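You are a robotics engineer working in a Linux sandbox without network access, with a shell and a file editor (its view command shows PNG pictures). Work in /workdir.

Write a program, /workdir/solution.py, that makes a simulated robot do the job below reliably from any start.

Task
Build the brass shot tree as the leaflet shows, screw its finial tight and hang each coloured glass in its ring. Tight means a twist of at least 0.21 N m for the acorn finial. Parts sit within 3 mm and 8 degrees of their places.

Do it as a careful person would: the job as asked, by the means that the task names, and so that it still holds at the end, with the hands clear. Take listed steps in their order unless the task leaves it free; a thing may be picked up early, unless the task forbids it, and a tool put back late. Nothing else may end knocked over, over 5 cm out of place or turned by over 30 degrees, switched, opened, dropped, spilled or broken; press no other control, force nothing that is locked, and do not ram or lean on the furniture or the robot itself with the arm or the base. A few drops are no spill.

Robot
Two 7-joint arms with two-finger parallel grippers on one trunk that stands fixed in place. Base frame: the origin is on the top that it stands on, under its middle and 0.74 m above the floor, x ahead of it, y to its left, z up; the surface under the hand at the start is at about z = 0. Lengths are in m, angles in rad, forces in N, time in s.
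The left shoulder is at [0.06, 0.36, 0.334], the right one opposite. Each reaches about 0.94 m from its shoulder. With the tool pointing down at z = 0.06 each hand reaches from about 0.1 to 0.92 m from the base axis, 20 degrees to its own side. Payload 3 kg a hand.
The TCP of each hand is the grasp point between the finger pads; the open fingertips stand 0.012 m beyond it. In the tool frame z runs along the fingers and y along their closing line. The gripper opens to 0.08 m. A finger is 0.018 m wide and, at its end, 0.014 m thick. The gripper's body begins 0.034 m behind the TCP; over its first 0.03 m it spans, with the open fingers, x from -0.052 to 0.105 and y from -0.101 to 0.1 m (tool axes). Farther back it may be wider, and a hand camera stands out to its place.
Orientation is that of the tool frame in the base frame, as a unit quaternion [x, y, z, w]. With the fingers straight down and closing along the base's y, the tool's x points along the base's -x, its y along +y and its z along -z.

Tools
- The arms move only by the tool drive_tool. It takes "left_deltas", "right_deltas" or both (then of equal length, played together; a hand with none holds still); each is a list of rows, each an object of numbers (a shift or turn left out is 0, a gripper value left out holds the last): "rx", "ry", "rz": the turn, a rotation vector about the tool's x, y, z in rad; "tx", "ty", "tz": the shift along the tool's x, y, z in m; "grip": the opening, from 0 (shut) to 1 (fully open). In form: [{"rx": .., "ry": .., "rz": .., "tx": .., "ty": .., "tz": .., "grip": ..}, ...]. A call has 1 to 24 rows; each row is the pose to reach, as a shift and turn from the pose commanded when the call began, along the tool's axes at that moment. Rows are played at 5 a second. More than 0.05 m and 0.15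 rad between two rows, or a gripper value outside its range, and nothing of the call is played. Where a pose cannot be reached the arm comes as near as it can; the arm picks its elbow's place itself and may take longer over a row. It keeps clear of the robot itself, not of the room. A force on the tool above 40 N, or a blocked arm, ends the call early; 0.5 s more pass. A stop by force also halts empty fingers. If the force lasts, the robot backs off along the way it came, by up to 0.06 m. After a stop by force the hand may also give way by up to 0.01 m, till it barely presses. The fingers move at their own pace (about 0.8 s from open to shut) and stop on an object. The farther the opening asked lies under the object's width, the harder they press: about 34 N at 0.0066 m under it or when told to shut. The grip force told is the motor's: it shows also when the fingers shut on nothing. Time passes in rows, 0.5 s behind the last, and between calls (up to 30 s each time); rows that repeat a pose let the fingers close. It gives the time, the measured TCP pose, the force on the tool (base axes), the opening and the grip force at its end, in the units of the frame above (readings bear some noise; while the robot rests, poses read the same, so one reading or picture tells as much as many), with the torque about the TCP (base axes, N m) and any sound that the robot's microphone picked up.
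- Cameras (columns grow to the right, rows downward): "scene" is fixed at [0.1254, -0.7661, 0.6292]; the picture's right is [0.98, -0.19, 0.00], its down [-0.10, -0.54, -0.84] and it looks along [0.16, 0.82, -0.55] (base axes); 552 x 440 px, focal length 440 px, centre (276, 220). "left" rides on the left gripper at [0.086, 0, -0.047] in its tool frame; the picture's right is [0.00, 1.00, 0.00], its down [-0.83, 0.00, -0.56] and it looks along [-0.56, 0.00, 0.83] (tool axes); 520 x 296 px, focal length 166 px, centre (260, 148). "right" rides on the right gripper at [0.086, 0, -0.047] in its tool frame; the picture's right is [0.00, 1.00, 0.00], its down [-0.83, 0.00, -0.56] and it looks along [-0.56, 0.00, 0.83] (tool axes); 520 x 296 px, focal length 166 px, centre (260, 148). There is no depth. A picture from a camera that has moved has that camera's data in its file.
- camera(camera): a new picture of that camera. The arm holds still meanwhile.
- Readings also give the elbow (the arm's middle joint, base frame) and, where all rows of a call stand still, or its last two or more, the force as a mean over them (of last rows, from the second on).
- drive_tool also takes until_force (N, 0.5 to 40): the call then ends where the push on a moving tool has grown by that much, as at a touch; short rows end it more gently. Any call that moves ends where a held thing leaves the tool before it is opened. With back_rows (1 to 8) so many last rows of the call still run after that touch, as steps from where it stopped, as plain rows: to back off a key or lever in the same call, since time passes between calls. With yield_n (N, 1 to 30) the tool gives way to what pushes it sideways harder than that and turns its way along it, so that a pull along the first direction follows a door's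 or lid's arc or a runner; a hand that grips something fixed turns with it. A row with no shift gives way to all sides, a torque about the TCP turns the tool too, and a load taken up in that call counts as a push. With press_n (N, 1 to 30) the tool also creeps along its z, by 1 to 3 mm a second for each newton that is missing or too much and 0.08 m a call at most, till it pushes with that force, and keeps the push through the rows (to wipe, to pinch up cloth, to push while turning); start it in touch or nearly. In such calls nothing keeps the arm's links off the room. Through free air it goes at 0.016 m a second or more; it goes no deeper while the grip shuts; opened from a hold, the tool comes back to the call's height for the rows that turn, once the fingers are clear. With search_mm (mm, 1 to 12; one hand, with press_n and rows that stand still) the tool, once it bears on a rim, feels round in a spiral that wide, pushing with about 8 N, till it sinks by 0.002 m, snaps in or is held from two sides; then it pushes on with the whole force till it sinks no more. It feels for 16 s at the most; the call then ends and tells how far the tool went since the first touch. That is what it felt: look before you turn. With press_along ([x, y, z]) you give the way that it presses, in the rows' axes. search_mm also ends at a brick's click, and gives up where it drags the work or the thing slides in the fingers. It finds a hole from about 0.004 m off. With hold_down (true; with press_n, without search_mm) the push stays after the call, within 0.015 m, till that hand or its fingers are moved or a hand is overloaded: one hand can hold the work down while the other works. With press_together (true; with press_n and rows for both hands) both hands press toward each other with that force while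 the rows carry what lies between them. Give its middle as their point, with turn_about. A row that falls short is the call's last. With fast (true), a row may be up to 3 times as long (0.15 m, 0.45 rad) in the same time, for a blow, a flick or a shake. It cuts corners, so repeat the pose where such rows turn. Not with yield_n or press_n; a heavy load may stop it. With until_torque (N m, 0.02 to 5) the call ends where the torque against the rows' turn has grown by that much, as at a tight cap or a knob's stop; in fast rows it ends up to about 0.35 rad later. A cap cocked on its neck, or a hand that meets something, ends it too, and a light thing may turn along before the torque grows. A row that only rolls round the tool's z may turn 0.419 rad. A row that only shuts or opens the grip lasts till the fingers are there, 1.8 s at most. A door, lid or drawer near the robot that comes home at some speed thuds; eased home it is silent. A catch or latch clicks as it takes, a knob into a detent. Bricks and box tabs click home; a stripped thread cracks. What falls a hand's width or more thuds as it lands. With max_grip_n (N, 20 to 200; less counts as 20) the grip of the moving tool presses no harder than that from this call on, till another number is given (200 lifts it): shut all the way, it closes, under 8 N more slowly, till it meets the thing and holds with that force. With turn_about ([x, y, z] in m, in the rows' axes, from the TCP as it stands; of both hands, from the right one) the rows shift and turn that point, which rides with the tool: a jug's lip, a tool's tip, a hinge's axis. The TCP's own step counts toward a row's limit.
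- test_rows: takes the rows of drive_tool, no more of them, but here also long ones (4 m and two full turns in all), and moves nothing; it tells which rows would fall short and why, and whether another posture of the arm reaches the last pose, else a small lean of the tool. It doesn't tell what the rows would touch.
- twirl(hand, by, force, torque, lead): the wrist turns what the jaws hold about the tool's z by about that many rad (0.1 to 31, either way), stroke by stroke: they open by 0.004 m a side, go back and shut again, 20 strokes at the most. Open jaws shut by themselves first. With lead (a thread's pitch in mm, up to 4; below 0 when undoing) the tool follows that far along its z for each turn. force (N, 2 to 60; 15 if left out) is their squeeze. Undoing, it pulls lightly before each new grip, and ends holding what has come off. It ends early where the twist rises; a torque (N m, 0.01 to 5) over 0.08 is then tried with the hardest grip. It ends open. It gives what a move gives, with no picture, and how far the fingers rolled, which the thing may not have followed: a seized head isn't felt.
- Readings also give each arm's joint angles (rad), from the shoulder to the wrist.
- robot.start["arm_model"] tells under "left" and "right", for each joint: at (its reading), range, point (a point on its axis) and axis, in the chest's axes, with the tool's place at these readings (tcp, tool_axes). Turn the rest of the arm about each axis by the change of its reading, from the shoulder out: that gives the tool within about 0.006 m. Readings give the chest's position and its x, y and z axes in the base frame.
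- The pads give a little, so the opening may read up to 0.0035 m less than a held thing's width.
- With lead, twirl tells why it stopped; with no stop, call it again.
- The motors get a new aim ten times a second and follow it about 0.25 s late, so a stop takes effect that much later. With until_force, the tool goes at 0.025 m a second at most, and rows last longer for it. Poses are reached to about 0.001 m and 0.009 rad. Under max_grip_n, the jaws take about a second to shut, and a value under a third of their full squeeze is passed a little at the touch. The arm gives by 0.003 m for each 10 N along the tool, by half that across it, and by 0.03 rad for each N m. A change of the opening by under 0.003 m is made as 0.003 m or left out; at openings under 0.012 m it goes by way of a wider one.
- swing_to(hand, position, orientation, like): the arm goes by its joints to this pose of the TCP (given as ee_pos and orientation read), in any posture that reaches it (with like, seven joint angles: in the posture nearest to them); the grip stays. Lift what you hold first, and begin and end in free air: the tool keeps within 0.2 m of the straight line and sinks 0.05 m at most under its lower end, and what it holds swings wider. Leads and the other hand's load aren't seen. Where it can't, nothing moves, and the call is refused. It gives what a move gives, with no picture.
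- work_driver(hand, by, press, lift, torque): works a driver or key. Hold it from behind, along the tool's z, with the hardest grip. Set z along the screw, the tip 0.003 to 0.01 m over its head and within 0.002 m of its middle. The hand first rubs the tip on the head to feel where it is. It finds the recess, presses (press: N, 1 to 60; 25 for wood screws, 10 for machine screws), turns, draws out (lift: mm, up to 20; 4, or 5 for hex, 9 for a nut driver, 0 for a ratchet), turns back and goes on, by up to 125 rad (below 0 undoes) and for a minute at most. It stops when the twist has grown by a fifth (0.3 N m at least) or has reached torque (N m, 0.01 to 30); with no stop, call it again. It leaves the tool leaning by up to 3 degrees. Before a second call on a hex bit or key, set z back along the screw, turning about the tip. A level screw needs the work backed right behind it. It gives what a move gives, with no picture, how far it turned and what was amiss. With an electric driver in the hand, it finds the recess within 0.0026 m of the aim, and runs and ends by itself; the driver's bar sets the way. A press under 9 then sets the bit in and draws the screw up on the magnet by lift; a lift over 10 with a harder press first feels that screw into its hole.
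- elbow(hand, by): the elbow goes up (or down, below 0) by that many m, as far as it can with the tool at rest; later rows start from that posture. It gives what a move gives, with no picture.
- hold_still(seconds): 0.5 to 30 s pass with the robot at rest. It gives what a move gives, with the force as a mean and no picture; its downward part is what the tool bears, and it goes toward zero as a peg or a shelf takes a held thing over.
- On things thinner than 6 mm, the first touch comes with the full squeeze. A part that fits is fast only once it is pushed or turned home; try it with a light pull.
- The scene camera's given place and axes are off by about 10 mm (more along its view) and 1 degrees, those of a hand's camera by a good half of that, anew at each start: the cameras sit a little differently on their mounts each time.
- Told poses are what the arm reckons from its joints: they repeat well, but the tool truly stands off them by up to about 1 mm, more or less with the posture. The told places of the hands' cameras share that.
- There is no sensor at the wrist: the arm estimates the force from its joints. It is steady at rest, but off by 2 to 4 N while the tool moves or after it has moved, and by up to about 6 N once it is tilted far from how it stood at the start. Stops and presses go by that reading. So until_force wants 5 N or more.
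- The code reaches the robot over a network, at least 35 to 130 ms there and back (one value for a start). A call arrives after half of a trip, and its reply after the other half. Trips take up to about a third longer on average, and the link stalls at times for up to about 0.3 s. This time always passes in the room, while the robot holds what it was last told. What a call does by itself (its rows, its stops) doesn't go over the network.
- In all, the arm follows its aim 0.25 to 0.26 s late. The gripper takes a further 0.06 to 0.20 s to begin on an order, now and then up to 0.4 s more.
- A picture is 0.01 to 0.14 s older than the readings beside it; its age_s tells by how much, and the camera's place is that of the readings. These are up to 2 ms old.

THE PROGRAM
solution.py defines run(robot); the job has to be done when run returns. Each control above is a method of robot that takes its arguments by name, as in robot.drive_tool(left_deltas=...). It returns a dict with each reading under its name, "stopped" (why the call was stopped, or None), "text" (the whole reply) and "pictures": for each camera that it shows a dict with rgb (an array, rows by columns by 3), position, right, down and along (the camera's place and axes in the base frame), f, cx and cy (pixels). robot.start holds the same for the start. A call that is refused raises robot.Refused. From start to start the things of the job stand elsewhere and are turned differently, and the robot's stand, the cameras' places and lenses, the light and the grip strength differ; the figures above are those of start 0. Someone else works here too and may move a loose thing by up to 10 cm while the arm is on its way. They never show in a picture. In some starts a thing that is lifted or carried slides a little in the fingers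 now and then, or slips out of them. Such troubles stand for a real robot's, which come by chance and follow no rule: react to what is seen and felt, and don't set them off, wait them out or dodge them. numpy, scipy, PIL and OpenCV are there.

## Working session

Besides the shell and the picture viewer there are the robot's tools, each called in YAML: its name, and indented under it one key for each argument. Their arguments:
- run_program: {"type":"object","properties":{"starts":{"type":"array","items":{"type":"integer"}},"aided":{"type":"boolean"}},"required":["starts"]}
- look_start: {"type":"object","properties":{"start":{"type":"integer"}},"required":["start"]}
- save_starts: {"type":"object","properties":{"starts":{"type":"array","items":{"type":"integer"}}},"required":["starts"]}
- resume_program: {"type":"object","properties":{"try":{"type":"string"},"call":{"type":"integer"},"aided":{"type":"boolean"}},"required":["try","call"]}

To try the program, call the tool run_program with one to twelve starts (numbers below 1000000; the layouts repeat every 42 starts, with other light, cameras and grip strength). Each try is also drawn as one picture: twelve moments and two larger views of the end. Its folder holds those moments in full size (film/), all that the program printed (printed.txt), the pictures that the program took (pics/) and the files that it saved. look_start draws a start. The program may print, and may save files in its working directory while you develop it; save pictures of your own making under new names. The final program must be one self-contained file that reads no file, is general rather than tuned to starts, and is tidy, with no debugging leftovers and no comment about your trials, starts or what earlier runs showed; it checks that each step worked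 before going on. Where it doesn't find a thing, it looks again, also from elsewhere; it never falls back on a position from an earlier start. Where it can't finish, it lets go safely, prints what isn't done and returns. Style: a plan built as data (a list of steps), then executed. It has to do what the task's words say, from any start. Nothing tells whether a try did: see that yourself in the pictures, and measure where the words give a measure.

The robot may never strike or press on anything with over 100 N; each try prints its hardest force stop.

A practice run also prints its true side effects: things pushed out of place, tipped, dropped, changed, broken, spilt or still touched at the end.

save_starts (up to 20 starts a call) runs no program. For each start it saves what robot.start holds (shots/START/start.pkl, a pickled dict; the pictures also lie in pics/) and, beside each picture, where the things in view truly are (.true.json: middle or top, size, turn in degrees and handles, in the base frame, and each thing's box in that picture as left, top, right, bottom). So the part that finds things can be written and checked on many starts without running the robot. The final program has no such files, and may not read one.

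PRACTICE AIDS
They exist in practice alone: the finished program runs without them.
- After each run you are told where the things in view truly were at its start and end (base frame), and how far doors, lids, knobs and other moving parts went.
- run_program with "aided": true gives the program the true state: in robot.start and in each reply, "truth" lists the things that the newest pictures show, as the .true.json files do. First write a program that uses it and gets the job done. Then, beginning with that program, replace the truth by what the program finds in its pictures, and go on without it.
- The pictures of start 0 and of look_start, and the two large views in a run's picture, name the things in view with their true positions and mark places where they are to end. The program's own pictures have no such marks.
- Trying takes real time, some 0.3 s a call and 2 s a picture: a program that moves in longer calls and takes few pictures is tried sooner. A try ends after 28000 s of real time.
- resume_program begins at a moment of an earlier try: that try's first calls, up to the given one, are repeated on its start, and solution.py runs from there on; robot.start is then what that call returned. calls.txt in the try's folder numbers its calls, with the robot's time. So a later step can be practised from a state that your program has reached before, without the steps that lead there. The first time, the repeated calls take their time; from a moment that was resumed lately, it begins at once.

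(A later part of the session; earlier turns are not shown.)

```bash
cd /workdir/dev; cat src/j_job.py
```

```text
# -------------------------------------------------------------------- the job

@dataclass(frozen=True)
class Step:
    action: str                    # the method of Job that does it
    kind: str = ''                 # the part
    on: str = 'stand'              # what carries it, and the part's place in the frame of that
    x: float = 0.
    z: float = 0.
    degrees: float = 0.

    def __str__(self):
        return f'{self.action} the {self.kind or "parts"}'

    def place(self, things):
        base = next(thing for thing in things if thing.kind == self.on)
        point = base.pose.carry(np.array([self.x, 0., self.z]))
        return standing(point, base.yaw + rad(self.degrees), point[2])


PLAN = [
    Step('find'),
    Step('lay_out'),
    Step('thread', 'long arm', z=0.058),
    Step('true_up', 'long arm'),
    Step('thread', 'sleeve', z=0.076),
    Step('thread', 'medium arm', z=0.122, degrees=60),
    Step('true_up', 'medium arm'),
    Step('thread', 'sleeve', z=0.140),
    Step('thread', 'short arm', z=0.186, degrees=120),
    Step('true_up', 'short arm'),
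    Step('set_on', 'finial', on='short arm', z=0.0255),
    Step('tighten', 'finial', z=0.204),
    *(Step('hang', colour, on=arm, x=side * REACH[arm], z=PLATE - GLASS_STEP)
      for colour, arm in zip(COLOURS, REACH) for side in (1, -1)),
    Step('inspect'),
]
MOUNTS = [step for step in PLAN if step.action in ('thread', 'set_on', 'hang')]
TRIES = 8
TWISTS = rad([0, 4, -4, 8, -8, 13, -13])        # tried in turn where a hub doesn't take the hexagon
PROBES = np.array([(0, 0), (1, 0), (-1, 0), (0, 1), (0, -1), (1.7, 0), (-1.7, 0)])    # where a part misses its mouth
SLACK = {'hub': 0.0015, 'sleeve': 0.002, 'finial': 0.0015, 'glass': 0.003}            # the unit of these
TORQUES = (0.3, 0.3, 0.3, 0.28, 0.26, 0.25)     # N m for the finial, call by call: the fingers may slip at the first
PROOF, PITCH = 0.24, 1.25                       # N m that it has to bear at the end; mm a turn


class Job:
    def __init__(self, robot):
        self.bench = Bench(robot)
        self.eyes = Eyes(self.bench)
        self.parts = {}            # the thing that each step has used
        self.attempt = 0

    def carry_out(self, step):
        for self.attempt in range(TRIES):
            self.bench.give = GIVE * (self.attempt > 1)
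            try:
                self.recover()
                return getattr(self, step.action)(step)
            except Trouble as trouble:
                print(f'{step}: {trouble}')
        raise Trouble(f'could not {step}')

    def recover(self):
        for hand in self.bench.hands:
            hand.rise()
        for hand in self.bench.hands:
            if hand.thing and hand.caught:
                self.put_aside(hand)
        for thing in self.bench.things:
            if thing.lost:
                self.eyes.search(thing)

    def let_go(self):
        """Puts down what is held and takes the hands clear."""
        for hand in self.bench.hands:
            for move in [self.put_aside] * 2 + [self.bench.park] * 2:
                try:
                    if hand.thing or move == self.bench.park:
                        move(hand)
                except Trouble as trouble:
                    print(f'letting go: {trouble}')

    # making room

    def find(self, step):
        self.eyes.survey(stray=float(self.attempt > 0))

    def stages(self, stand):
        """Yields each step still to be done, with the tree as it will then be."""
        tree = [stand] + [thing for thing in self.bench.besides(self.bench.stand) if thing.placed]
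        for step in MOUNTS:
            if step not in self.parts or not self.parts[step].placed:
                yield step, tree
                tree = tree + [Thing(step.kind, step.place(tree))]

    def spares(self):
        """The loose things, in the order in which they are used: the nearest to the post first."""
        loose = [thing for thing in self.bench.things if thing.loose and all(hand.thing is not thing for hand in self.bench.hands)]
        return sorted(loose, key=lambda thing: apart(thing.middle, self.bench.stand.pose.p))

    def in_the_way(self, stand):
        """The loose things that the growing tree would touch or shut in."""
        spares, found = self.spares(), []
        for count, (step, tree) in enumerate(self.stages(stand)):
            thing = next(thing for thing in spares if thing.kind == step.kind)
            spares.remove(thing)
            coming = [part for part in tree if not part.placed]
            if count and coming and apart(thing.middle, stand.pose.p) < 0.25 + REACH.get(thing.kind, 0.15 * thing.lying):
                distance = cKDTree(np.concatenate([part.balls() for part in coming])[:, :3]).query(thing.balls()[:, :3])[0]
                way = self.bench.best(grasps(thing, rough=True), tree)
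                if distance.min() < 0.016 or not way or way.cost > 22:
                    found.append(thing)
        return found

    def lay_out(self, step):
        """Chooses along which corners of the post's hexagon the long arm is to lie."""
        bench = self.bench

        def effort(stand):
            total = 30 * len(self.in_the_way(stand))
            for mount, tree in self.stages(stand):
                thing = Thing(mount.kind, mount.place(tree))
                if bench.space([]).load_room(thing.pose.p[None], thing.pose.R[None], thing.skin)[0] < 0.008:
                    total += 1000
                if thing.shape in ('hub', 'glass'):
                    usual = sorted({way.note: way for way in grasps(thing) if not way.out}.values(), key=lambda way: way.cost)
                    ways = ((grasp, bench.way_on(mount, thing, tree, hand, grip_on(thing, grasp.goal)))
                            for grasp in usual[:12] for hand in bench.hands)
                    total += min((grasp.cost + way.cost for grasp, way in islice((pair for pair in ways if pair[1]), 2)), default=500)
            return total

        bench.stand.pose = min((replace(bench.stand, pose=pose) for pose in spun(bench.stand.pose, rad([0, 60, 120]))), key=effort).pose

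    def set_aside(self, thing, depth=0):
        rest = replace(thing)
        self.put_aside(self.take(thing, lambda hand, grip: self.bench.way_aside(thing, rest, hand, grip), depth + 1))

    def put_aside(self, hand):
        thing = hand.thing
        way = self.bench.enter(lambda: self.bench.way_aside(thing, hand.rest, hand, hand.grip))
        if not way:
            raise Trouble(f'there is no room to put the {thing.kind} down')
        view = self.eyes.look(hand)
        if not hand.caught:
            self.eyes.check_grip(view)
        self.eyes.check_neighbours(view, way.note.p)
        goal = way.note @ hand.grip.inverse()
        hand.move(goal.shifted(0.025 * UP))
        hand.feel(goal, step=0.002)
        hand.release()
        thing.pose, thing.lost = way.note, True
        hand.move(goal.shifted(0.07 * UP), step=0.025)
        if not (hand.caught or hand.rest.upside_down):
            self.eyes.confirm(thing, [self.eyes.look(hand)])
        self.recover()

    # taking a part

    def take(self, thing, put, depth=0):
        """Picks a thing up so that put() has a way on; first moves it or its neighbours if need be."""
        bench = self.bench
        for _ in range(4):
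            way = bench.enter(lambda: bench.choose(thing, put, rough=depth > 0))
            if way:
                self.grasp(thing, way)
                return way.hand
            blockers = bench.blockers(thing, put, rough=depth > 0)
            if depth == 0 and not 0 < len(blockers) < 3:
                blockers = [thing]
            if depth > 2 or not blockers:
                break
            for other in blockers:
                self.set_aside(other, depth)
        raise Trouble(f'there is no way to take the {thing.kind}')

    def grasp(self, thing, way):
        hand, eyes = way.hand, self.eyes
        hold = thing.pose.inverse() @ way.goal

        def aim(view):
            if not eyes.confirm(thing, [view]):
                thing.lost = True
                raise Trouble(f'the {thing.kind} is not where it was')
            return thing.pose @ hold

        *corners, over, entry = way.corners()
        hand.jaws(way.gap)
        hand.trail = [entry]
        hand.move(over)
        view = eyes.look(hand)
        goal = aim(view)
        eyes.check_neighbours(view, thing.middle)
        if any(other.lost for other in self.bench.things):
            raise Trouble('a neighbour has been moved')
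        for corner in corners[::-1]:
            hand.trail.append(hand.pose)
            if hand.feel(goal.shifted(corner.p - way.goal.p), step=0.005) > 0.004:
                hand.snags.append(hand.pose)
                thing.lost = True
                raise Trouble(f'the hand met something on its way to the {thing.kind}')
        hand.settle(aim(eyes.look(hand)))
        grip = grip_on(thing, hand.pose)
        hand.jaws(0.)
        width = np.ptp(span(thing, grip))
        if not (width - 0.006 if thing.upright else 0.016) < hand.gap < width + 0.003:
            hand.jaws(way.gap)
            thing.lost = True
            raise Trouble(f'the fingers did not close on the {thing.kind}')
        hand.rest = replace(thing)
        hand.hold(thing, grip)
        if not way.out:
            hand.move(hand.pose.shifted(0.02 * UP), step=0.011)
        hand.rise()

    # putting it on the tree

    def fetch(self, step):
        """A hand with a step's part in it."""
        bench = self.bench
        for hand in bench.hands:
            if hand.thing is self.parts.get(step, hand):
                return hand
            if hand.thing:
                self.put_aside(hand)
        for thing in self.in_the_way(bench.stand):
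            self.set_aside(thing)
        thing = self.parts[step] = next(thing for thing in self.spares() if thing.kind == step.kind)
        return self.take(thing, lambda hand, grip: bench.way_on(step, thing, bench.besides(thing), hand, grip))

    def bring(self, step, hand):
        """Swings a held part over its place; plans again where it has slid in the fingers."""
        bench, thing = self.bench, hand.thing
        for _ in range(3):
            planned = hand.grip
            plan = partial(bench.way_on, step, thing, bench.besides(thing), hand, planned)
            way = bench.enter(lambda: plan() or plan(GIVE))
            if not way:
                break
            view = self.eyes.look(hand)
            self.eyes.sight(step, view)
            if not self.eyes.check_grip(view):
                break
            slide = planned.inverse() @ hand.grip
            if np.linalg.norm(slide.p) < 0.004 and np.linalg.norm(rotvec(slide.R)) < rad(5):
                return way
        self.put_aside(hand)
        raise Trouble(f'the {thing.kind} sat badly in the fingers')

    def line_up(self, step, hand, pose, twist, probe):
        """Brings a held part in line with its place as that is seen, a little above its mouth."""
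        offset = hand.pose.R[:, 1] * probe[1] + np.cross(hand.pose.R[:, 1], UP) * probe[0]
        for _ in range(4):
            hand.move(pose @ hand.grip.inverse())
            view = self.eyes.look(hand)
            place = self.eyes.sight(step, view)
            self.eyes.check_grip(view)
            yaw = bearing(pose.R[:, 0])
            if step.kind in REACH:
                yaw += wrap(bearing(place.R[:, 0]) + twist - yaw, np.pi)
            pose = standing(place.p + offset, yaw, pose.p[2])
            error = pose.inverse() @ hand.thing.pose
            if apart(error.p, UP) < 0.003 and np.linalg.norm(rotvec(error.R)) < rad(4):
                break
        hand.settle(pose @ hand.grip.inverse())
        return pose

    def insert(self, step, hand, end, mouth, enough):
        """Lowers a held part toward a pose till it is deep enough; where it catches, it tries a little off."""
        thing, pose, twists, probes = hand.thing, end.at_height(mouth + 0.012), list(TWISTS), list(PROBES)
        shallow, highest = thing.kind == 'finial', 0.
        if shallow:                # it sinks so little that a touch well off the middle has to tell the stud's height
            probes.insert(0, np.array([0, 4]))
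        while twists and probes:
            pose = self.line_up(step, hand, pose, twists[0], probes[0] * SLACK[thing.shape])
            hand.feel(pose.at_height(mouth + 0.003) @ hand.grip.inverse())
            hand.feel(pose.at_height(end.p[2]) @ hand.grip.inverse(), step=0.0025)
            if thing.pose.p[2] < max(enough, end.p[2] + 0.0015) and (not shallow or hand.pose.p[2] < highest - 0.003):
                return
            highest = max(highest, hand.pose.p[2])
            (twists if step.kind in REACH and thing.pose.p[2] < HEX_TOP + 0.002 else probes).pop(0)
            hand.move(hand.pose.shifted((pose.p[2] - thing.pose.p[2]) * UP), step=0.01)
        raise Trouble(f'the {thing.kind} does not go on')

    def mount(self, step, mouth, enough, push=0.):
        """Puts a step's part in its place, unless it is there."""
        if step in self.parts and self.parts[step].placed:
            return
        hand = self.fetch(step)
        thing, way = hand.thing, self.bring(step, hand)
        try:
            self.insert(step, hand, way.note.shifted(-push * UP), mouth, enough)
            hand.release()
        finally:
            if not hand.thing:
                place = step.place(self.bench.things)
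                thing.pose = place if step.kind in REACH else Pose(place.p)
                thing.placed = thing.lost = True
        hand.move(hand.pose.shifted(0.045 * UP), step=0.015)
        if not self.eyes.confirm(thing, [self.eyes.look(hand)], ON_TREE):
            raise Trouble(f'the {thing.kind} is not seen in its place')

    def thread(self, step):
        self.mount(step, STUD_TOP, HEX_TOP - 0.006)

    def true_up(self, step):
        """Turns an arm that sits askew on the hexagon into line, by one of its rings."""
        bench, mount = self.bench, next(mount for mount in MOUNTS if mount.kind == step.kind)
        self.thread(mount)
        arm, nominal = self.parts[mount], bearing(mount.place(bench.things).R[:, 0])
        if abs(wrap(nominal - arm.yaw, np.pi)) < rad(4 + self.attempt):
            return
        ways = [Way(arm.pose @ Pose(np.array([side * REACH[arm.kind], 0., 0.006]), tool_axes(yaw, tilt)), 8 * tilt ** 2)
                for side, yaw, tilt in product((1, -1), (0., np.pi), TILTS)]
        way = bench.enter(lambda: bench.best(ways, bench.besides(arm)))
        if not way:
            raise Trouble(f'no hand reaches a ring of the {arm.kind}')
        hand, hold = way.hand, arm.pose.inverse() @ way.goal
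        hand.jaws(way.gap)
        hand.move(way.goal.shifted(0.06 * UP))
        arm.lost = not self.eyes.confirm(arm, [self.eyes.look(hand)])
        if arm.lost or hand.feel(arm.pose @ hold) > 0.004:
            raise Trouble(f'the ring of the {arm.kind} is not where it was')
        hand.jaws(2 * RING_OUT + 0.002)
        arm.pose = spun(arm.pose, [wrap(nominal - arm.yaw, np.pi)])[0]
        hand.feel(arm.pose @ hold, step=0.003)
        hand.jaws(0.07)
        hand.move(hand.pose.shifted(0.06 * UP), step=0.02)
        arm.lost = not self.eyes.confirm(arm, [self.eyes.look(hand)])
        if arm.lost or abs(wrap(nominal - arm.yaw, np.pi)) > rad(4):
            raise Trouble(f'the {arm.kind} still sits askew')

    def set_on(self, step):
        self.mount(step, STUD_TOP - 0.002, STUD_TOP - 0.001, push=0.004)

    def hang(self, step):
        height = step.place(self.bench.things).p[2]
        self.mount(step, height + GLASS_STEP, height + 0.01)

    def tighten(self, step):
        bench = self.bench
        cap = next(mount for mount in MOUNTS if mount.kind == step.kind)
        self.set_on(cap)
        finial = self.parts[cap]
        top = at_height(bench.stand.pose.p, finial.pose.p[2] + 0.015)
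        way = bench.enter(lambda: bench.best([Way(Pose(top, tool_axes(yaw)), gap=0.046) for yaw in YAWS], []))
        if not way:
            raise Trouble('no hand reaches the finial')
        hand = way.hand
        hand.jaws(way.gap)
        hand.move(way.goal.shifted(0.03 * UP))
        if not self.eyes.confirm(finial, [self.eyes.look(hand)], ON_TREE):
            finial.lost = True
            raise Trouble('the finial is not on the post')
        goal = Pose(at_height(finial.pose.p, max(top[2], step.z + 0.015)), way.goal.R)
        hand.feel(goal)
        hand.settle(goal)
        try:
            for torque in TORQUES:
                if hand.twirl(31., 15., torque, lead=PITCH):
                    break
                if hand.pose.p[2] < step.z + 0.0135:
                    hand.move(hand.pose.at_height(step.z + 0.016))
            tight = hand.twirl(3., 30., PROOF)
        finally:
            hand.jaws(way.gap)
        hand.move(hand.pose.shifted(0.025 * UP))
        finial.pose = step.place(bench.things)
        if not self.eyes.confirm(finial, [self.eyes.look(hand)], ON_TREE) or finial.pose.p[2] > step.z + 0.003:
            raise Trouble('the finial is not down')
        if not tight:
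            raise Trouble('the finial is not tight')

    def inspect(self, step):
        """Looks the tree over; a glass that isn't in its ring is hung again."""
        for mount in MOUNTS:
            getattr(self, mount.action)(mount)
        views = self.eyes.look_round(self.bench.stand.pose.p, 4)
        for thing in self.parts.values():
            thing.lost = thing.shape == 'glass' and not self.eyes.confirm(thing, views, ON_TREE)
        if any(thing.lost for thing in self.parts.values()):
            raise Trouble('a glass is not seen in its ring')


def run(robot):
    job, steps = Job(robot), list(PLAN)
    try:
        while steps:
            job.carry_out(steps[0])
            steps.pop(0)
    except Trouble as trouble:
        print(f'Stopped: {trouble}. Not done: {", ".join(map(str, steps))}.')
    finally:
        job.let_go()
    if not steps:
        print('The tree is built, its finial is tight and the six glasses hang in their rings.')
```

```bash
cd /workdir/dev; cat src/i_eyes.py; cat dbg.py
```

```text
# ------------------------------------------------------------------- the eyes

OUTLOOKS = {  # x, y, and the hand's yaw and tilt in degrees
    'right': [(0.42, -0.44, 0, -25), (0.52, -0.17, 30, -34), (0.38, 0.08, 70, -20), (0.22, -0.1, 130, -15)],
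    'left': [(0.42, 0.46, 0, -25), (0.52, 0.2, -30, -34), (0.33, -0.2, -70, -20), (0.22, 0.14, -130, -15)]}
PARTS = (*COLOURS, *COLOURS, 'sleeve', 'sleeve', *REACH, 'finial')
LENS = np.array([0.086, 0., -0.047])
IN_HAND = np.array([0.001, 0.0002, 0.001, 0.005, 0.02, 0.025])
ON_TREE = np.array([0.0015, 0.0015, 0.0015, 0.012, 0.012, 0.05])
AT_STUD = np.array([0.003, 0.003, 0.0007, 0.002, 0.002, 0.])


class Eyes:
    """Keeps what the bench knows in step with what the hands' cameras show."""

    def __init__(self, bench):
        self.bench = bench
        self.dice = np.random.default_rng(0)

    def look(self, hand):
        bench, picture = self.bench, hand.call('camera', camera=hand.name)['pictures'][hand.name]
        return View(hand, picture, np.concatenate([bench.trunk, bench.leaflets, bench.other(hand).balls()]))

    def look_from(self, ways, hands):
        """A picture from the best of some outlooks, in a list that is empty if none can be reached."""
        bench = self.bench
        way = bench.enter(lambda: bench.best(ways, bench.besides(), [hand for hand in hands if not hand.thing]))
        if not way:
            return []
        if way.hand.gap < 0.07:
            way.hand.jaws(0.08)
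        if way.goal.p[2] < SAFE_Z - 0.02:
            way.hand.move(way.goal)
        return [self.look(way.hand)]

    def tour(self, stray=0.):
        """Pictures of the whole table; with stray, from somewhere else than usual."""
        views = []
        for hand in self.bench.hands[::-1]:
            for x, y, yaw, tilt in OUTLOOKS[hand.name]:
                dx, dy, spin = stray * self.dice.uniform(-1, 1, 3) * [0.05, 0.1, 30]
                pose = Pose(np.array([min(x + dx, 0.52), y + dy, SAFE_Z - 0.01]), tool_axes(rad(yaw + spin), rad(tilt)))
                views += self.look_from([Way(pose)], [hand])
        return views

    def look_round(self, point, count=3):
        """Pictures down onto a point from several sides."""
        views, first = [], self.dice.uniform(0, 2 * np.pi)
        for side in first + np.arange(count) * 2 * np.pi / count:
            ways = [Way(Pose(at_height(point + reach * heading(side) - R @ LENS, SAFE_Z - 0.01), R), 100 * (0.13 - reach))
                    for R in (tool_axes(yaw, rad(-20)) for yaw in YAWS[::2]) for reach in (0.13, 0.06)]
            views += views and self.look_from(ways, [views[-1].hand]) or self.look_from(ways, self.bench.hands)
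        return views

    def look_at_post(self):
        """Close pictures of the post's top: from straight above, for its hexagon, and as a held part meets it."""
        views, foot = [], self.bench.stand.pose.p
        for hand, side in product(self.bench.hands, (-80, 0, 80)):
            ways = []
            for stray in range(-40, 41, 20):
                R = tool_axes(bearing(foot - hand.chain.shoulder) + rad(side + stray), rad(-8 if side else 0))
                p = at_height(foot, 0.283) - R @ LENS if side else at_height(foot, 0.245)
                ways.append(Way(Pose(p, R), abs(stray) / 20))
            views += self.look_from(ways, [hand])
        return views

    def survey(self, stray):
        """Finds the stand, sets the cameras right on it, and finds the parts and what stands about."""
        bench = self.bench
        bench.things = []
        views = self.tour(stray)
        for hand in bench.hands:
            hand.table_colour = table_colour([view for view in views if view.hand is hand])
        stand = bench.stand = next(iter(find_stands(views)), None)
        if not stand:
            raise Trouble('the stand was not seen')
        calibrate(stand, views, (10, 8, 6, 3, 2), below=0.02)
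        calibrate(stand, views, (4, 3, 2, 1.5))
        stand.placed, bench.things, bench.leaflets = True, [stand], find_leaflets(views)
        if len(bench.leaflets):
            bench.wall = np.median(bench.leaflets[bench.leaflets[:, 2] < 0, 0]) + 0.19
        for view in views:
            view.bodies = np.concatenate([view.bodies, bench.leaflets])
        close = self.look_at_post()
        views += close
        calibrate(stand, views, (6, 4, 3, 2), below=0.06)
        stand.pose = standing(stand.pose.p, hexagon_yaw(stand, close))
        calibrate(stand, views, (5, 4, 3, 2, 2, 1.5, 1.5))
        if support(stand, close, [])[0] < 0.55:
            raise Trouble('the stand was not seen clearly')
        for kind in dict.fromkeys(PARTS):
            found = candidates(kind, views, bench.besides(), FIELD, REST_TILTS['finial'][1] * (kind == 'finial'))
            found = [thing for score, thing in found if score > 0.45]
            for _ in range(PARTS.count(kind)):
                found = [thing for thing in found if all(apart(thing.middle, t.middle) > 0.018 for t in bench.besides())]
                bench.things.append(found[0] if found else Thing(kind, standing(stand.pose.p), lost=True))
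        for thing in bench.things:
            if thing.lost and not self.pick_out(thing, views, FIELD, 0.5):
                self.search(thing)
        bench.clutter, bench.spots = find_clutter(views, bench.things, np.concatenate([bench.trunk, bench.leaflets]))

    def fit_on_tree(self, arm, views):
        """An arm where the pictures show it; it may have turned on the post, or be seen from very near."""
        others = self.bench.besides(arm)
        fits = [fit(best_of(arm, views, rad(np.arange(-12, 12.1, 0.5)), 0., 1.), views, others, ON_TREE),
                fit(arm, views, others, ON_TREE, reaches=(16, 12, 10, 7, 5, 3, 2, 1.5))]
        return max(fits, key=lambda guess: support(guess, views, others)[0])

    def confirm(self, thing, views, spread=ON_TABLE, least=0.4):
        """Whether a thing is about where it is thought to be; if so, its pose is set right."""
        others, threaded = self.bench.besides(thing), thing.placed and thing.kind in REACH
        if threaded:
            guess = self.fit_on_tree(thing, views)
        else:
            guess = fit(thing, views, others, spread, reaches=(5, 3, 2, 1.5, 1.5))
        if (likeness(guess, views, others) or 0.) < least:
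            return False
        thing.pose, thing.lost = standing(guess.pose.p, guess.yaw, thing.pose.p[2]) if threaded else guess.pose, False
        return True

    def check_neighbours(self, view, point):
        """Marks as lost the loose things near a point whose places show no trace of them."""
        for thing in self.bench.besides(view.hand.thing):
            if thing.loose and 0.01 < apart(thing.middle, point) < 0.2:
                others = self.bench.besides(thing)
                if in_sight(thing, view, others) > 0.8:
                    thing.lost = (likeness(fit(thing, [view], others), [view], others) or 1.) < 0.2

    def pick_out(self, thing, views, corners, least):
        """Looks for a lost thing, standing or fallen, in a stretch of table."""
        corners = np.clip(corners, *FIELD)
        others = self.bench.besides(thing)
        found = [entry for tilt in REST_TILTS[thing.shape]
                 for entry in candidates(thing.kind, views, others, corners, tilt)]
        score, best = max(found, key=lambda entry: entry[0], default=(0., None))
        if score > least:
            thing.pose, thing.lost = best.pose, False
        return not thing.lost

    def search(self, thing):
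        """Looks for a lost thing round where it was, then all over the table."""
        stand = self.bench.stand
        if thing is stand:
            return self.find_tree()
        views = self.look_round(thing.middle)
        if thing.placed and support(stand, views, self.bench.besides(stand))[0] < 0.25:
            self.find_tree()
            views = self.look_round(thing.middle)
        if thing.placed and self.confirm(thing, views, ON_TREE):
            return
        thing.placed = False
        if self.pick_out(thing, views, [thing.middle[:2] - 0.2, thing.middle[:2] + 0.2], 0.55):
            return
        for least in (0.52, 0.46):
            views += self.tour(1.)
            if self.pick_out(thing, views, FIELD, least):
                return
        raise Trouble(f'the {thing.kind} was not found')

    def find_tree(self):
        """Finds the stand anew, with all that is on it."""
        bench, stand = self.bench, self.bench.stand
        parts = [thing for thing in bench.things if thing.placed and thing is not stand]
        views = self.look_round(stand.pose.p, 4)
        guesses = [stand] + find_stands(views, [stand.pose.p[:2] - 0.2, stand.pose.p[:2] + 0.2])
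        guesses = [fit(guess, views, [], reaches=(6, 4, 3, 2, 1.5)) for guess in guesses]
        found = max(guesses, key=lambda guess: support(guess, views, [])[0])
        if support(found, views, [])[0] < 0.35:
            raise Trouble('the stand was not found')
        shift = Pose(found.pose.p - stand.pose.p)
        for arm in [thing for thing in parts if thing.kind == 'long arm']:
            guess = best_of(replace(arm, pose=shift @ arm.pose), views, rad(np.arange(-90, 90, 1.)), 0., 1.)
            shift = guess.pose @ arm.pose.inverse()
        for thing in [stand] + parts:
            thing.pose = shift @ thing.pose
        stand.lost = False
        if not parts:
            corner = hexagon_yaw(stand, self.look_at_post())
            stand.pose = standing(stand.pose.p, stand.yaw + wrap(corner - stand.yaw, rad(60)))

    def check_grip(self, view):
        """Measures how the held thing sits in the fingers; tells whether the picture showed that."""
        hand, thing, tool = view.hand, view.hand.thing, view.tool
        others = self.bench.besides(thing)
        starts = [replace(thing, pose=tool @ hand.first_grip)]
        starts += [best_slide(thing, view, rad(np.arange(-most, most + 1, step))) for most, step in ((8, 4), (90, 6))]
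        fits = [fit(start, [view], others, IN_HAND, tool, (4, 3, 2, 1.5, 1.5), 0.0005) for start in starts]
        scores = [support(guess, [view], others)[0] - doubt for guess, doubt in zip(fits, (0., 0.07, 0.15))]
        best = np.argmax(scores)
        if scores[best] < 0.3:
            return False
        thing.pose = fits[best].pose
        if best and thing.kind not in REACH:      # one picture tells little of how far off a small thing is
            ray = unit(tool.p - view.camera.p)
            thing.pose = thing.pose.shifted(0.6 * ray * (ray @ (tool.p - (thing.pose @ hand.first_grip.inverse()).p)))
        hand.grip = tool.inverse() @ thing.pose
        return True

    def sight(self, step, view):
        """A step's place as one picture shows it, so that the errors of arm and camera drop out."""
        bench = self.bench
        base = next(thing for thing in bench.things if thing.kind == step.on)
        others = bench.besides(base)
        if support(base, [view], others)[1] < 25:
            return step.place([base])
        if base is bench.stand:
            guess = fit(base, [view], others, AT_STUD, Pose(at_height(base.pose.p, STUD_TOP)), (4, 3, 2, 1.5, 1.5))
        else:
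            guess = self.fit_on_tree(base, [view])
        if support(guess, [view], others)[0] < 0.35:
            bench.stand.lost = True
            raise Trouble(f'the {base.kind} is not where it was')
        if base is bench.stand:
            return standing(guess.pose.carry(HEX_TOP * UP), base.yaw + rad(step.degrees), step.z)
        if in_sight(guess, view, others) > 0.5:
            base.pose = standing(guess.pose.p, guess.yaw, base.pose.p[2])
        return step.place([guess])


# ---- development logging
import pickle, time, traceback, copy
NAMES={'tree stand':'stand','long tree arm':'long arm','medium tree arm':'medium arm','short tree arm':'short arm','spacer sleeve':'sleeve','acorn finial':'finial',
 'green shooter glass':'green glass','orange shooter glass':'orange glass','blue shooter glass':'blue glass'}
LOG=[]; TXT=[]; G={}
def note(*a): TXT.append(' '.join(map(str,a)))
_print=print
def print(*a): _print(f'[{G["spy"].n}]',*a); note('!!',*a)
def mm(v): return '('+' '.join('%.1f'%(x*1e3) for x in v)+')'
class Spy:
    def __init__(s,robot): s.r=robot; s.Refused=robot.Refused; s.start=robot.start; s.n=0; s.truth=None
    def __getattr__(s,name):
        def f(**k):
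            s.n+=1
            try: rep=getattr(s.r,name)(**k)
            except s.Refused as e: note(f'    [{s.n}] {name} REFUSED',str(e)[:300]); raise
            if name=='camera': s.truth=rep.get('truth'); s.pic=rep['pictures'][k['camera']]; return rep
            if name=='test_rows':
                if 'short' in rep['text']: note(f'    [{s.n}] test_rows',rep['text'][:300])
                return rep
            h=k.get('hand') or ('left' if 'left_deltas' in k else 'right')
            ex=[l for l in rep['text'].split('\n') if not l.startswith(('left_','right_','chest','clock','left joints','right joints'))]
            note(f'    [{s.n}] {name[:5]} {h[0]} {rep[h+"_ee_pos"]} F{rep[h+"_contact_force"]} g{rep[h+"_finger_gap"]} t{rep["clock"]}',k.get('until_force',''),*[e[:330] for e in ex])
            if name=='twirl': note('        T',rep[h+'_torque'],rep[h+'_finger_force'])
            return rep
        return f
def true_err(thing):
    T=[t for t in G['spy'].truth or [] if NAMES.get(t['name'])==thing.kind]
    if not T: return ''
    mid=thing.middle if thing.kind!='stand' else thing.pose.p
    t=min(T,key=lambda t:np.linalg.norm(mid-t['centre'])); e=mid-t['centre']
    if thing.kind=='stand': e[2]=0
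    y=' yaw %.1f'%wrap(np.degrees(thing.yaw)-t['yaw'],60 if thing.kind=='stand' else 180) if thing.kind in REACH or thing.kind=='stand' else ''
    return f'ERR {mm(e)}{y} tilt {np.degrees(np.arccos(thing.pose.R[2,2].clip(-1,1))):.0f}/{t["tilt"]}'
def hook(cls,name):
    def deco(f):
        old=getattr(cls,name); setattr(cls,name,lambda s,*a,**k:f(old,s,*a,**k))
    return deco
@hook(Eyes,'look')
def _(old,s,hand):
    v=old(s,hand); b=s.bench; p=dict(G['spy'].pic); p['rgb']=cv2.imencode('.png',np.asarray(p['rgb']))[1]
    fl=lambda P:P and (P.p.copy(),P.R.copy())
    LOG.append(dict(call=G['spy'].n,hand=hand.name,step=G.get('step'),pic=p,truth=G['spy'].truth,readings={k:x for k,x in hand.readings.items() if k not in('pictures','text','truth')},
        mount=fl(hand.mount),colour=hand.table_colour,things=[(t.kind,fl(t.pose),t.placed,t.lost) for t in b.things],held=b.things.index(hand.thing) if hand.thing else None,grip=fl(hand.grip),bodies=v.bodies.astype(np.float32),uses=[]))
    v.index=len(LOG)-1; note(f'    [{G["spy"].n}] pic {v.index} {hand.name}'); return v
def use(views,what,thing):
    if len(views)==1: LOG[views[0].index]['uses'].append((what,G['job'].bench.things.index(thing)))
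@hook(Eyes,'confirm')
def _(old,s,thing,views,*a,**k):
    p=thing.middle; r=old(s,thing,views,*a,**k); use(views,'confirm',thing)
    note('  confirm',thing.kind,r,'like %.2f'%(likeness(thing,views,s.bench.besides(thing)) or -1),'shift',mm(thing.middle-p),true_err(thing)); return r
@hook(Eyes,'check_grip')
def _(old,s,view):
    h=view.hand; g=h.grip; r=old(s,view); use([view],'grip',h.thing); d=h.grip@g.inverse()
    note('  grip',h.thing.kind,r,'sup %.2f/%d'%support(h.thing,[view],s.bench.besides(h.thing)),'slide',mm(d.p),np.degrees(rotvec(d.R)).round(1),true_err(h.thing)); return r
@hook(Eyes,'sight')
def _(old,s,step,view):
    b=s.bench; p=step.place(b.things).p; base=next(t for t in b.things if t.kind==step.on); use([view],'sight',base); r=old(s,step,view)
    note('  sight',step.on,'sup %.2f/%d'%support(base,[view],b.besides(base)),'shift',mm(r.p-p),true_err(base)); return r
@hook(Eyes,'check_neighbours')
def _(old,s,view,point):
    b=s.bench; old(s,view,point); out=[]
    for t in b.things:
        if not t.placed and t is not view.hand.thing and 0.01<apart(t.middle,point)<0.2:
            o=b.besides(t); out.append('%s %.2f:%.2f%s'%(t.kind[:3],in_sight(t,view,o),likeness(fit(t,[view],o),[view],o) or -1,' LOST'*int(t.lost)))
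    note('  neighbours',*out)
@hook(Eyes,'pick_out')
def _(old,s,thing,views,corners,least):
    p=thing.middle; r=old(s,thing,views,corners,least); print('pick_out',thing.kind,r,'like %.2f'%(likeness(thing,views,s.bench.besides(thing)) or -1),'from',mm(p),'to',mm(thing.middle),'upright' if thing.upright else 'lying',true_err(thing)); return r
@hook(Eyes,'survey')
def _(old,s,stray):
    old(s,stray); b=s.bench; G['world']=(b.leaflets,b.clutter,b.spots,b.wall)
    G['spy'].truth=list({(t['name'],tuple(t['centre'])):t for l in LOG for t in l['truth'] or []}.values())
    for t in b.things: note('  found',t.kind,mm(t.middle),true_err(t))
    note('  wall',b.wall,'clutter',len(b.clutter),'spots',len(b.spots),*[mm(h.mount.p) for h in b.hands])
@hook(Job,'grasp')
def _(old,s,thing,w):
    R=w.goal.R; note('  GRASP',thing.kind,w.hand.name,mm(w.goal.p),'yaw %.0f tilt %.0f cost %.1f out %d'%(np.degrees(bearing(R[:,1]))-90,np.degrees(np.arctan2(-R[2,0],-R[2,2])),w.cost,len(w.out))); return old(s,thing,w)
@hook(Job,'set_aside')
def _(old,s,thing,*a): print('aside',thing.kind); return old(s,thing,*a)
@hook(Job,'carry_out')
def _(old,s,step):
    G['job']=s; G['step']=str(step); note('STEP',step,'call',G['spy'].n,'cpu %.0f'%time.process_time()); return old(s,step)
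_run=run
def run(robot):
    G['spy']=Spy(robot)
    try: _run(G['spy'])
    except Exception: _print(traceback.format_exc())
    finally:
        pickle.dump(dict(log=LOG,world=G.get('world')),open('log.pkl','wb')); open('log.txt','w').write('\n'.join(TXT)+'\n')
```

run_program:
  starts: [20,10,1,5]
  aided: true

```text
start 20: the program ran to its end; ended at 1038 s after 529 calls; force stops 0; side effects: none; picture: runs/040_start20/film.png
truly, at the start (base frame, m): tree stand middle [0.293, 0.263, 0.108], turned 0.0 degrees; long tree arm middle [0.448, 0.379, 0.009], turned 179.0 degrees; spacer sleeve middle [0.35, 0.101, 0.023], turned -149.0 degrees; green shooter glass middle [0.43, 0.206, 0.029], turned -88.0 degrees; green shooter glass middle [0.318, -0.081, 0.029], turned 46.0 degrees; medium tree arm middle [0.422, 0.451, 0.009], turned -1.0 degrees; spacer sleeve middle [0.344, 0.013, 0.023], turned -123.0 degrees; orange shooter glass middle [0.463, 0.094, 0.029], turned 15.0 degrees; orange shooter glass middle [0.275, 0.118, 0.029], turned -103.0 degrees; blue shooter glass middle [0.28, 0.038, 0.029], turned 135.0 degrees; blue shooter glass middle [0.115, 0.211, 0.029], turned 82.0 degrees; acorn finial middle [0.149, 0.052, 0.012], turned -87.0 degrees; shot tree leaflet middle [0.674, 0.09, 0.133], turned -90.0 degrees; absinthe glass middle [0.42, 0.795, 0.053], turned -90.0 degrees; red dasher bottle middle [0.465, -0.175, 0.05], turned -90.0 degrees; mist pump middle [0.36, -0.185, 0.057], turned -90.0 degrees
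truly, at the end (base frame, m): tree stand middle [0.293, 0.263, 0.108], turned 0.0 degrees; long tree arm middle [0.294, 0.263, 0.067], turned -118.0 degrees; spacer sleeve middle [0.294, 0.264, 0.099], turned -51.0 degrees; green shooter glass middle [0.354, 0.375, 0.056], turned 4.0 degrees; green shooter glass middle [0.234, 0.153, 0.056], turned -144.0 degrees; medium tree arm middle [0.293, 0.263, 0.131], turned -58.0 degrees; spacer sleeve middle [0.293, 0.263, 0.163], turned 54.0 degrees; orange shooter glass middle [0.242, 0.346, 0.12], turned 138.0 degrees; orange shooter glass middle [0.345, 0.18, 0.12], turned -117.0 degrees; short tree arm middle [0.293, 0.263, 0.195], turned 2.0 degrees; blue shooter glass middle [0.362, 0.265, 0.184], turned 169.0 degrees; blue shooter glass middle [0.227, 0.26, 0.184], turned 132.0 degrees; acorn finial middle [0.293, 0.263, 0.225], turned -5.0 degrees; absinthe glass middle [0.42, 0.795, 0.053], turned -90.0 degrees; absinthe glass middle [0.42, 0.895, 0.053], turned -90.0 degrees; copper stirring spoon middle [0.237, -0.527, 0.021], turned -90.0 degrees
[44] aside orange glass
[76] thread the long arm: the long arm is not where it was
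[85] pick_out long arm True like 0.88 from (448.3 379.3 8.9) to (541.6 392.1 8.9) upright ERR (-0.4 -0.9 -0.1) yaw -0.3 tilt 0/0
[233] aside finial
[257] aside orange glass
[529] The tree is built, its finial is tight and the six glasses hang in their rings.

start 10: the program ran to its end; ended at 1718 s after 937 calls; force stops 0; side effects: none; picture: runs/040_start10/film.png
truly, at the start (base frame, m): tree stand middle [0.354, -0.015, 0.108], turned -73.0 degrees; long tree arm middle [0.275, 0.13, 0.009], turned 0.0 degrees; spacer sleeve middle [0.307, -0.162, 0.023], turned 41.0 degrees; green shooter glass middle [0.21, -0.096, 0.029], turned -135.0 degrees; medium tree arm middle [0.305, 0.2, 0.009], turned 1.0 degrees; spacer sleeve middle [0.336, -0.332, 0.023], turned -108.0 degrees; orange shooter glass middle [0.412, -0.327, 0.029], turned 92.0 degrees; orange shooter glass middle [0.014, -0.177, 0.029], turned 30.0 degrees; short tree arm middle [0.239, 0.323, 0.009], turned 141.0 degrees; blue shooter glass middle [0.21, -0.241, 0.029], turned -165.0 degrees; blue shooter glass middle [0.337, -0.228, 0.029], turned -91.0 degrees; acorn finial middle [0.279, -0.337, 0.012], turned -102.0 degrees; shot tree leaflet middle [0.563, -0.142, 0.133], turned -89.0 degrees; red dasher bottle middle [0.365, -0.425, 0.05], turned -90.0 degrees; small rye bottle middle [0.39, -0.515, 0.07], turned -90.0 degrees; mist pump middle [0.26, -0.435, 0.057], turned -90.0 degrees
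truly, at the end (base frame, m): tree stand middle [0.354, -0.015, 0.108], turned -73.0 degrees; long tree arm middle [0.353, -0.015, 0.067], turned 50.0 degrees; spacer sleeve middle [0.353, -0.014, 0.099], turned 30.0 degrees; green shooter glass middle [0.436, 0.082, 0.056], turned -115.0 degrees; green shooter glass middle [0.358, 0.297, 0.022], turned -37.0 degrees; medium tree arm middle [0.354, -0.015, 0.131], turned -70.0 degrees; spacer sleeve middle [0.353, -0.015, 0.163], turned -134.0 degrees; orange shooter glass middle [0.412, -0.327, 0.029], turned 92.0 degrees; short tree arm middle [0.354, -0.015, 0.195], turned 170.0 degrees; blue shooter glass middle [0.21, -0.241, 0.029], turned -165.0 degrees; blue shooter glass middle [0.337, -0.228, 0.029], turned -91.0 degrees; acorn finial middle [0.354, -0.015, 0.225], turned -1.0 degrees; bar board middle [0.28, -0.78, 0.022], turned -90.0 degrees; copper stirring spoon middle [0.137, -0.777, 0.021], turned -90.0 degrees; absinthe glass middle [0.32, 0.545, 0.053], turned -90.0 degrees; pewter saucer middle [0.21, 0.645, 0.007], turned -90.0 degrees
[203] aside finial
[239] pick_out finial True like 0.65 from (373.2 221.1 12.7) to (366.6 224.3 12.7) lying ERR (-0.4 0.3 0.7) tilt 102/103
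[254] set_on the finial: the finial slipped out of the right hand
[263] pick_out finial True like 0.84 from (364.8 223.8 83.7) to (416.7 245.7 20.5) upright ERR (-0.3 -0.3 -0.5) tilt 0/0
[357] hang the green glass: the green glass slipped out of the left hand
[370] pick_out green glass True like 0.76 from (102.6 -85.2 211.5) to (81.7 -144.2 20.9) lying ERR (-0.3 -0.2 -1.1) tilt 79/79
[370] aside green glass
[379] hang the green glass: a neighbour has been moved
[391] pick_out orange glass True like 0.80 from (13.4 -177.2 29.0) to (57.7 -213.6 29.0) upright ERR (-0.3 0.4 -0.0) tilt 0/0
[391] aside green glass
[418] aside green glass
[440] aside green glass
[463] aside green glass
[485] hang the green glass: there is no way to take the green glass
[485] aside green glass
[507] aside green glass
[530] aside green glass
[552] aside green glass
[574] hang the green glass: there is no way to take the green glass
[574] aside green glass
[596] aside green glass
[618] aside green glass
[641] aside green glass
[664] hang the green glass: there is no way to take the green glass
[664] aside green glass
[687] aside green glass
[709] aside green glass
[730] aside green glass
[752] hang the green glass: there is no way to take the green glass
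[752] aside green glass
[774] aside green glass
[796] aside green glass
[818] aside green glass
[848] pick_out green glass True like 0.72 from (354.5 292.6 20.9) to (368.6 292.9 20.9) lying ERR (-0.4 0.9 -0.1) tilt 79/80
[848] hang the green glass: there is no way to take the green glass
[848] aside green glass
[870] aside green glass
[892] aside green glass
[914] aside green glass
[936] hang the green glass: there is no way to take the green glass
[936] Stopped: could not hang the green glass. Not done: hang the green glass, hang the orange glass, hang the orange glass, hang the blue glass, hang the blue glass, inspect the parts.

start 1: the program ran to its end; ended at 1000 s after 544 calls; force stops 0; side effects: none; picture: runs/040_start1/film.png
truly, at the start (base frame, m): tree stand middle [0.392, 0.042, 0.108], turned 165.0 degrees; long tree arm middle [0.385, 0.183, 0.009], turned -2.0 degrees; spacer sleeve middle [0.174, -0.167, 0.023], turned -178.0 degrees; green shooter glass middle [0.443, -0.109, 0.029], turned -150.0 degrees; green shooter glass middle [0.168, -0.293, 0.029], turned -115.0 degrees; medium tree arm middle [0.303, 0.257, 0.009], turned 0.0 degrees; spacer sleeve middle [0.242, -0.172, 0.023], turned 5.0 degrees; orange shooter glass middle [0.525, -0.099, 0.029], turned 68.0 degrees; short tree arm middle [0.369, 0.388, 0.009], turned 130.0 degrees; blue shooter glass middle [0.359, -0.154, 0.029], turned 1.0 degrees; blue shooter glass middle [0.453, -0.302, 0.029], turned -154.0 degrees; acorn finial middle [0.219, -0.061, 0.012], turned 137.0 degrees; shot tree leaflet middle [0.674, -0.11, 0.133], turned -90.0 degrees; small rye bottle middle [0.49, -0.465, 0.07], turned -90.0 degrees; red dasher bottle middle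 [0.465, -0.375, 0.05], turned -90.0 degrees; mist pump middle [0.36, -0.385, 0.057], turned -90.0 degrees
truly, at the end (base frame, m): tree stand middle [0.392, 0.042, 0.108], turned 165.0 degrees; long tree arm middle [0.392, 0.043, 0.067], turned 45.0 degrees; spacer sleeve middle [0.391, 0.043, 0.163], turned -104.0 degrees; green shooter glass middle [0.481, 0.132, 0.056], turned -59.0 degrees; green shooter glass middle [0.303, -0.046, 0.056], turned 60.0 degrees; medium tree arm middle [0.392, 0.043, 0.131], turned 107.0 degrees; spacer sleeve middle [0.392, 0.042, 0.099], turned 69.0 degrees; orange shooter glass middle [0.421, -0.051, 0.12], turned -93.0 degrees; orange shooter glass middle [0.364, 0.136, 0.12], turned -127.0 degrees; short tree arm middle [0.392, 0.042, 0.195], turned 167.0 degrees; blue shooter glass middle [0.325, 0.059, 0.184], turned -163.0 degrees; blue shooter glass middle [0.458, 0.027, 0.184], turned 147.0 degrees; acorn finial middle [0.392, 0.042, 0.225], turned 42.0 degrees; copper stirring spoon middle [0.237, -0.727, 0.021], turned -90.0 degrees; spoon holder middle [0.237, -0.72, 0.013], turned -90.0 degrees; bar board middle [0.38, -0.73, 0.022], turned -90.0 degrees
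[130] thread the medium arm: the medium arm is not where it was
[141] pick_out medium arm True like 0.90 from (302.5 255.3 8.9) to (253.7 281.7 8.9) upright ERR (-0.3 -0.3 -0.1) yaw 0.2 tilt 0/0
[319] aside orange glass
[371] aside green glass
[373] hang the green glass: there is no way to take the green glass
[373] aside green glass
[373] hang the green glass: there is no way to take the green glass
[373] aside green glass
[544] The tree is built, its finial is tight and the six glasses hang in their rings.

start 5: the program ran to its end; ended at 1124 s after 564 calls; force stops 0; side effects: none; picture: runs/040_start5/film.png
truly, at the start (base frame, m): tree stand middle [0.318, 0.074, 0.108], turned 89.0 degrees; long tree arm middle [0.523, 0.252, 0.009], turned -25.0 degrees; spacer sleeve middle [0.463, 0.139, 0.023], turned -102.0 degrees; green shooter glass middle [0.174, 0.008, 0.029], turned 37.0 degrees; green shooter glass middle [0.419, -0.044, 0.029], turned 4.0 degrees; medium tree arm middle [0.316, 0.471, 0.009], turned 11.0 degrees; spacer sleeve middle [0.13, 0.226, 0.023], turned -113.0 degrees; orange shooter glass middle [0.502, -0.003, 0.029], turned 137.0 degrees; orange shooter glass middle [0.371, -0.127, 0.029], turned -35.0 degrees; short tree arm middle [0.325, 0.38, 0.009], turned 0.0 degrees; blue shooter glass middle [0.467, -0.178, 0.029], turned -7.0 degrees; blue shooter glass middle [0.269, -0.147, 0.029], turned -11.0 degrees; acorn finial middle [0.23, 0.205, 0.012], turned 124.0 degrees; absinthe glass middle [0.42, 0.645, 0.053], turned -90.0 degrees; shot tree leaflet middle [0.674, -0.06, 0.133], turned -90.0 degrees; pewter saucer middle [0.31, 0.645, 0.007], turned -90.0 degrees
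truly, at the end (base frame, m): tree stand middle [0.318, 0.074, 0.108], turned 89.0 degrees; long tree arm middle [0.318, 0.074, 0.067], turned -32.0 degrees; spacer sleeve middle [0.318, 0.074, 0.099], turned 174.0 degrees; green shooter glass middle [0.209, 0.14, 0.056], turned 80.0 degrees; green shooter glass middle [0.424, 0.008, 0.056], turned 107.0 degrees; medium tree arm middle [0.318, 0.074, 0.131], turned 29.0 degrees; spacer sleeve middle [0.318, 0.074, 0.163], turned -56.0 degrees; orange shooter glass middle [0.233, 0.028, 0.12], turned -60.0 degrees; orange shooter glass middle [0.404, 0.122, 0.12], turned 115.0 degrees; short tree arm middle [0.318, 0.074, 0.195], turned 83.0 degrees; blue shooter glass middle [0.326, 0.141, 0.184], turned 32.0 degrees; blue shooter glass middle [0.31, 0.008, 0.184], turned 28.0 degrees; acorn finial middle [0.318, 0.074, 0.225], turned -49.0 degrees; absinthe glass middle [0.42, 0.745, 0.053], turned -90.0 degrees; copper stirring spoon middle [0.237, -0.677, 0.021], turned -90.0 degrees; absinthe glass middle [0.42, 0.645, 0.053], turned -90.0 degrees
[54] aside green glass
[79] aside green glass
[256] aside finial
[339] aside green glass
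[485] hang the blue glass: the blue glass is not where it was
[495] pick_out blue glass True like 0.58 from (269.5 -146.5 29.0) to (324.3 -210.2 29.0) upright ERR (-0.7 0.8 -0.0) tilt 0/0
[564] The tree is built, its finial is tight and the six glasses hang in their rings.
```

```bash
cd /workdir/runs; grep -nE "STEP|GRASP|!!|REFUSED|test_rows|leant" 040_start10/log.txt | sed -n 1,140p | cut -c1-220
```

```text
1:STEP find the parts call 0 cpu 1
64:STEP lay_out the parts call 54 cpu 42
66:STEP thread the long arm call 55 cpu 64
68:  GRASP long arm right (274.5 129.7 15.0) yaw 30 tilt 0 cost 1.2 out 0
100:STEP true_up the long arm call 81 cpu 71
102:STEP thread the sleeve call 82 cpu 71
107:  GRASP sleeve left (307.3 -161.8 43.0) yaw -75 tilt 0 cost 1.7 out 0
139:STEP thread the medium arm call 111 cpu 76
145:  GRASP medium arm right (304.9 199.3 15.0) yaw -209 tilt 0 cost 1.1 out 0
178:STEP true_up the medium arm call 142 cpu 81
180:STEP thread the sleeve call 143 cpu 81
186:  GRASP sleeve left (335.9 -331.7 43.0) yaw -120 tilt 12 cost 7.2 out 0
219:STEP thread the short arm call 174 cpu 86
226:  GRASP short arm right (237.9 322.9 17.6) yaw -189 tilt 24 cost 8.0 out 0
255:STEP true_up the short arm call 202 cpu 90
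257:STEP set_on the finial call 203 cpu 90
258:!! aside finial
264:  GRASP finial left (276.6 -333.2 16.1) yaw -95 tilt 12 cost 19.3 out 0
300:!! pick_out finial True like 0.65 from (373.2 221.1 12.7) to (366.6 224.3 12.7) lying ERR (-0.4 0.3 0.7) tilt 102/103
304:  GRASP finial right (374.9 228.5 15.3) yaw 27 tilt 6 cost 1.4 out 0
319:!! set_on the finial: the finial slipped out of the right hand
329:!! pick_out finial True like 0.84 from (364.8 223.8 83.7) to (416.7 245.7 20.5) upright ERR (-0.3 -0.3 -0.5) tilt 0/0
331:  GRASP finial left (416.7 245.7 15.0) yaw -60 tilt 0 cost 1.0 out 0
381:STEP tighten the finial call 301 cpu 112
402:STEP hang the green glass call 316 cpu 113
405:  GRASP green glass left (209.9 -96.4 49.0) yaw -165 tilt 0 cost 1.5 out 0
436:STEP hang the green glass call 342 cpu 116
440:  GRASP green glass left (103.1 -84.8 49.0) yaw -15 tilt -12 cost 2.2 out 0
455:!! hang the green glass: the green glass slipped out of the left hand
469:!! pick_out green glass True like 0.76 from (102.6 -85.2 211.5) to (81.7 -144.2 20.9) lying ERR (-0.3 -0.2 -1.1) tilt 79/79
470:!! aside green glass
476:  GRASP green glass left (75.7 -159.8 24.2) yaw -126 tilt 24 cost 8.8 out 0
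482:!! hang the green glass: a neighbour has been moved
495:!! pick_out orange glass True like 0.80 from (13.4 -177.2 29.0) to (57.7 -213.6 29.0) upright ERR (-0.3 0.4 -0.0) tilt 0/0
496:!! aside green glass
501:  GRASP green glass left (75.4 -161.3 24.2) yaw -125 tilt 24 cost 6.8 out 0
529:!! aside green glass
531:  GRASP green glass left (340.4 232.4 24.2) yaw -2 tilt -24 cost 1.0 out 0
557:!! aside green glass
559:  GRASP green glass left (342.7 288.4 24.2) yaw -35 tilt -24 cost 1.0 out 0
586:!! aside green glass
588:  GRASP green glass left (340.4 265.3 24.2) yaw -33 tilt -24 cost 1.0 out 0
614:!! hang the green glass: there is no way to take the green glass
615:!! aside green glass
617:  GRASP green glass left (334.5 284.4 24.2) yaw -3 tilt -24 cost 1.0 out 0
643:!! aside green glass
645:  GRASP green glass left (340.3 261.9 24.2) yaw -30 tilt -24 cost 1.0 out 0
672:!! aside green glass
674:  GRASP green glass left (341.6 305.6 24.2) yaw -32 tilt -24 cost 1.0 out 0
700:!! aside green glass
702:  GRASP green glass left (340.5 262.1 24.2) yaw -28 tilt -24 cost 1.0 out 0
728:!! hang the green glass: there is no way to take the green glass
729:!! aside green glass
731:  GRASP green glass left (342.1 305.7 24.2) yaw -32 tilt -24 cost 1.0 out 0
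757:!! aside green glass
759:  GRASP green glass left (339.5 261.0 24.2) yaw -29 tilt -24 cost 1.0 out 0
785:!! aside green glass
787:  GRASP green glass left (339.0 299.4 24.2) yaw -24 tilt -24 cost 1.0 out 0
814:!! aside green glass
816:  GRASP green glass left (347.6 258.4 24.2) yaw -25 tilt -24 cost 1.0 out 0
843:!! hang the green glass: there is no way to take the green glass
844:!! aside green glass
846:  GRASP green glass left (338.2 298.9 24.2) yaw -23 tilt -24 cost 1.0 out 0
873:!! aside green glass
875:  GRASP green glass left (340.1 262.9 24.2) yaw -26 tilt -24 cost 1.0 out 0
901:!! aside green glass
903:  GRASP green glass left (337.9 295.8 24.2) yaw -25 tilt -24 cost 1.0 out 0
928:!! aside green glass
930:  GRASP green glass left (340.0 261.5 24.2) yaw -28 tilt -24 cost 1.0 out 0
956:!! hang the green glass: there is no way to take the green glass
957:!! aside green glass
959:  GRASP green glass left (339.1 299.2 24.2) yaw -24 tilt -24 cost 1.0 out 0
985:!! aside green glass
987:  GRASP green glass left (338.0 256.9 24.2) yaw -22 tilt -24 cost 1.0 out 0
1013:!! aside green glass
1015:  GRASP green glass left (339.8 300.1 24.2) yaw -26 tilt -24 cost 1.0 out 0
1041:!! aside green glass
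1043:  GRASP green glass left (341.3 262.6 24.2) yaw -28 tilt -24 cost 1.0 out 0
1077:!! pick_out green glass True like 0.72 from (354.5 292.6 20.9) to (368.6 292.9 20.9) lying ERR (-0.4 0.9 -0.1) tilt 79/80
1078:!! hang the green glass: there is no way to take the green glass
1079:!! aside green glass
1081:  GRASP green glass left (354.6 302.0 24.2) yaw -33 tilt -24 cost 1.0 out 0
1107:!! aside green glass
1109:  GRASP green glass left (341.4 264.6 24.2) yaw -34 tilt -24 cost 1.0 out 0
1135:!! aside green glass
1137:  GRASP green glass left (341.4 307.1 24.2) yaw -32 tilt -24 cost 1.0 out 0
1163:!! aside green glass
1165:  GRASP green glass left (339.3 260.5 24.2) yaw -30 tilt -24 cost 1.0 out 0
1191:!! hang the green glass: there is no way to take the green glass
1192:!! Stopped: could not hang the green glass. Not done: hang the green glass, hang the orange glass, hang the orange glass, hang the blue glass, hang the blue glass, inspect the parts.
```

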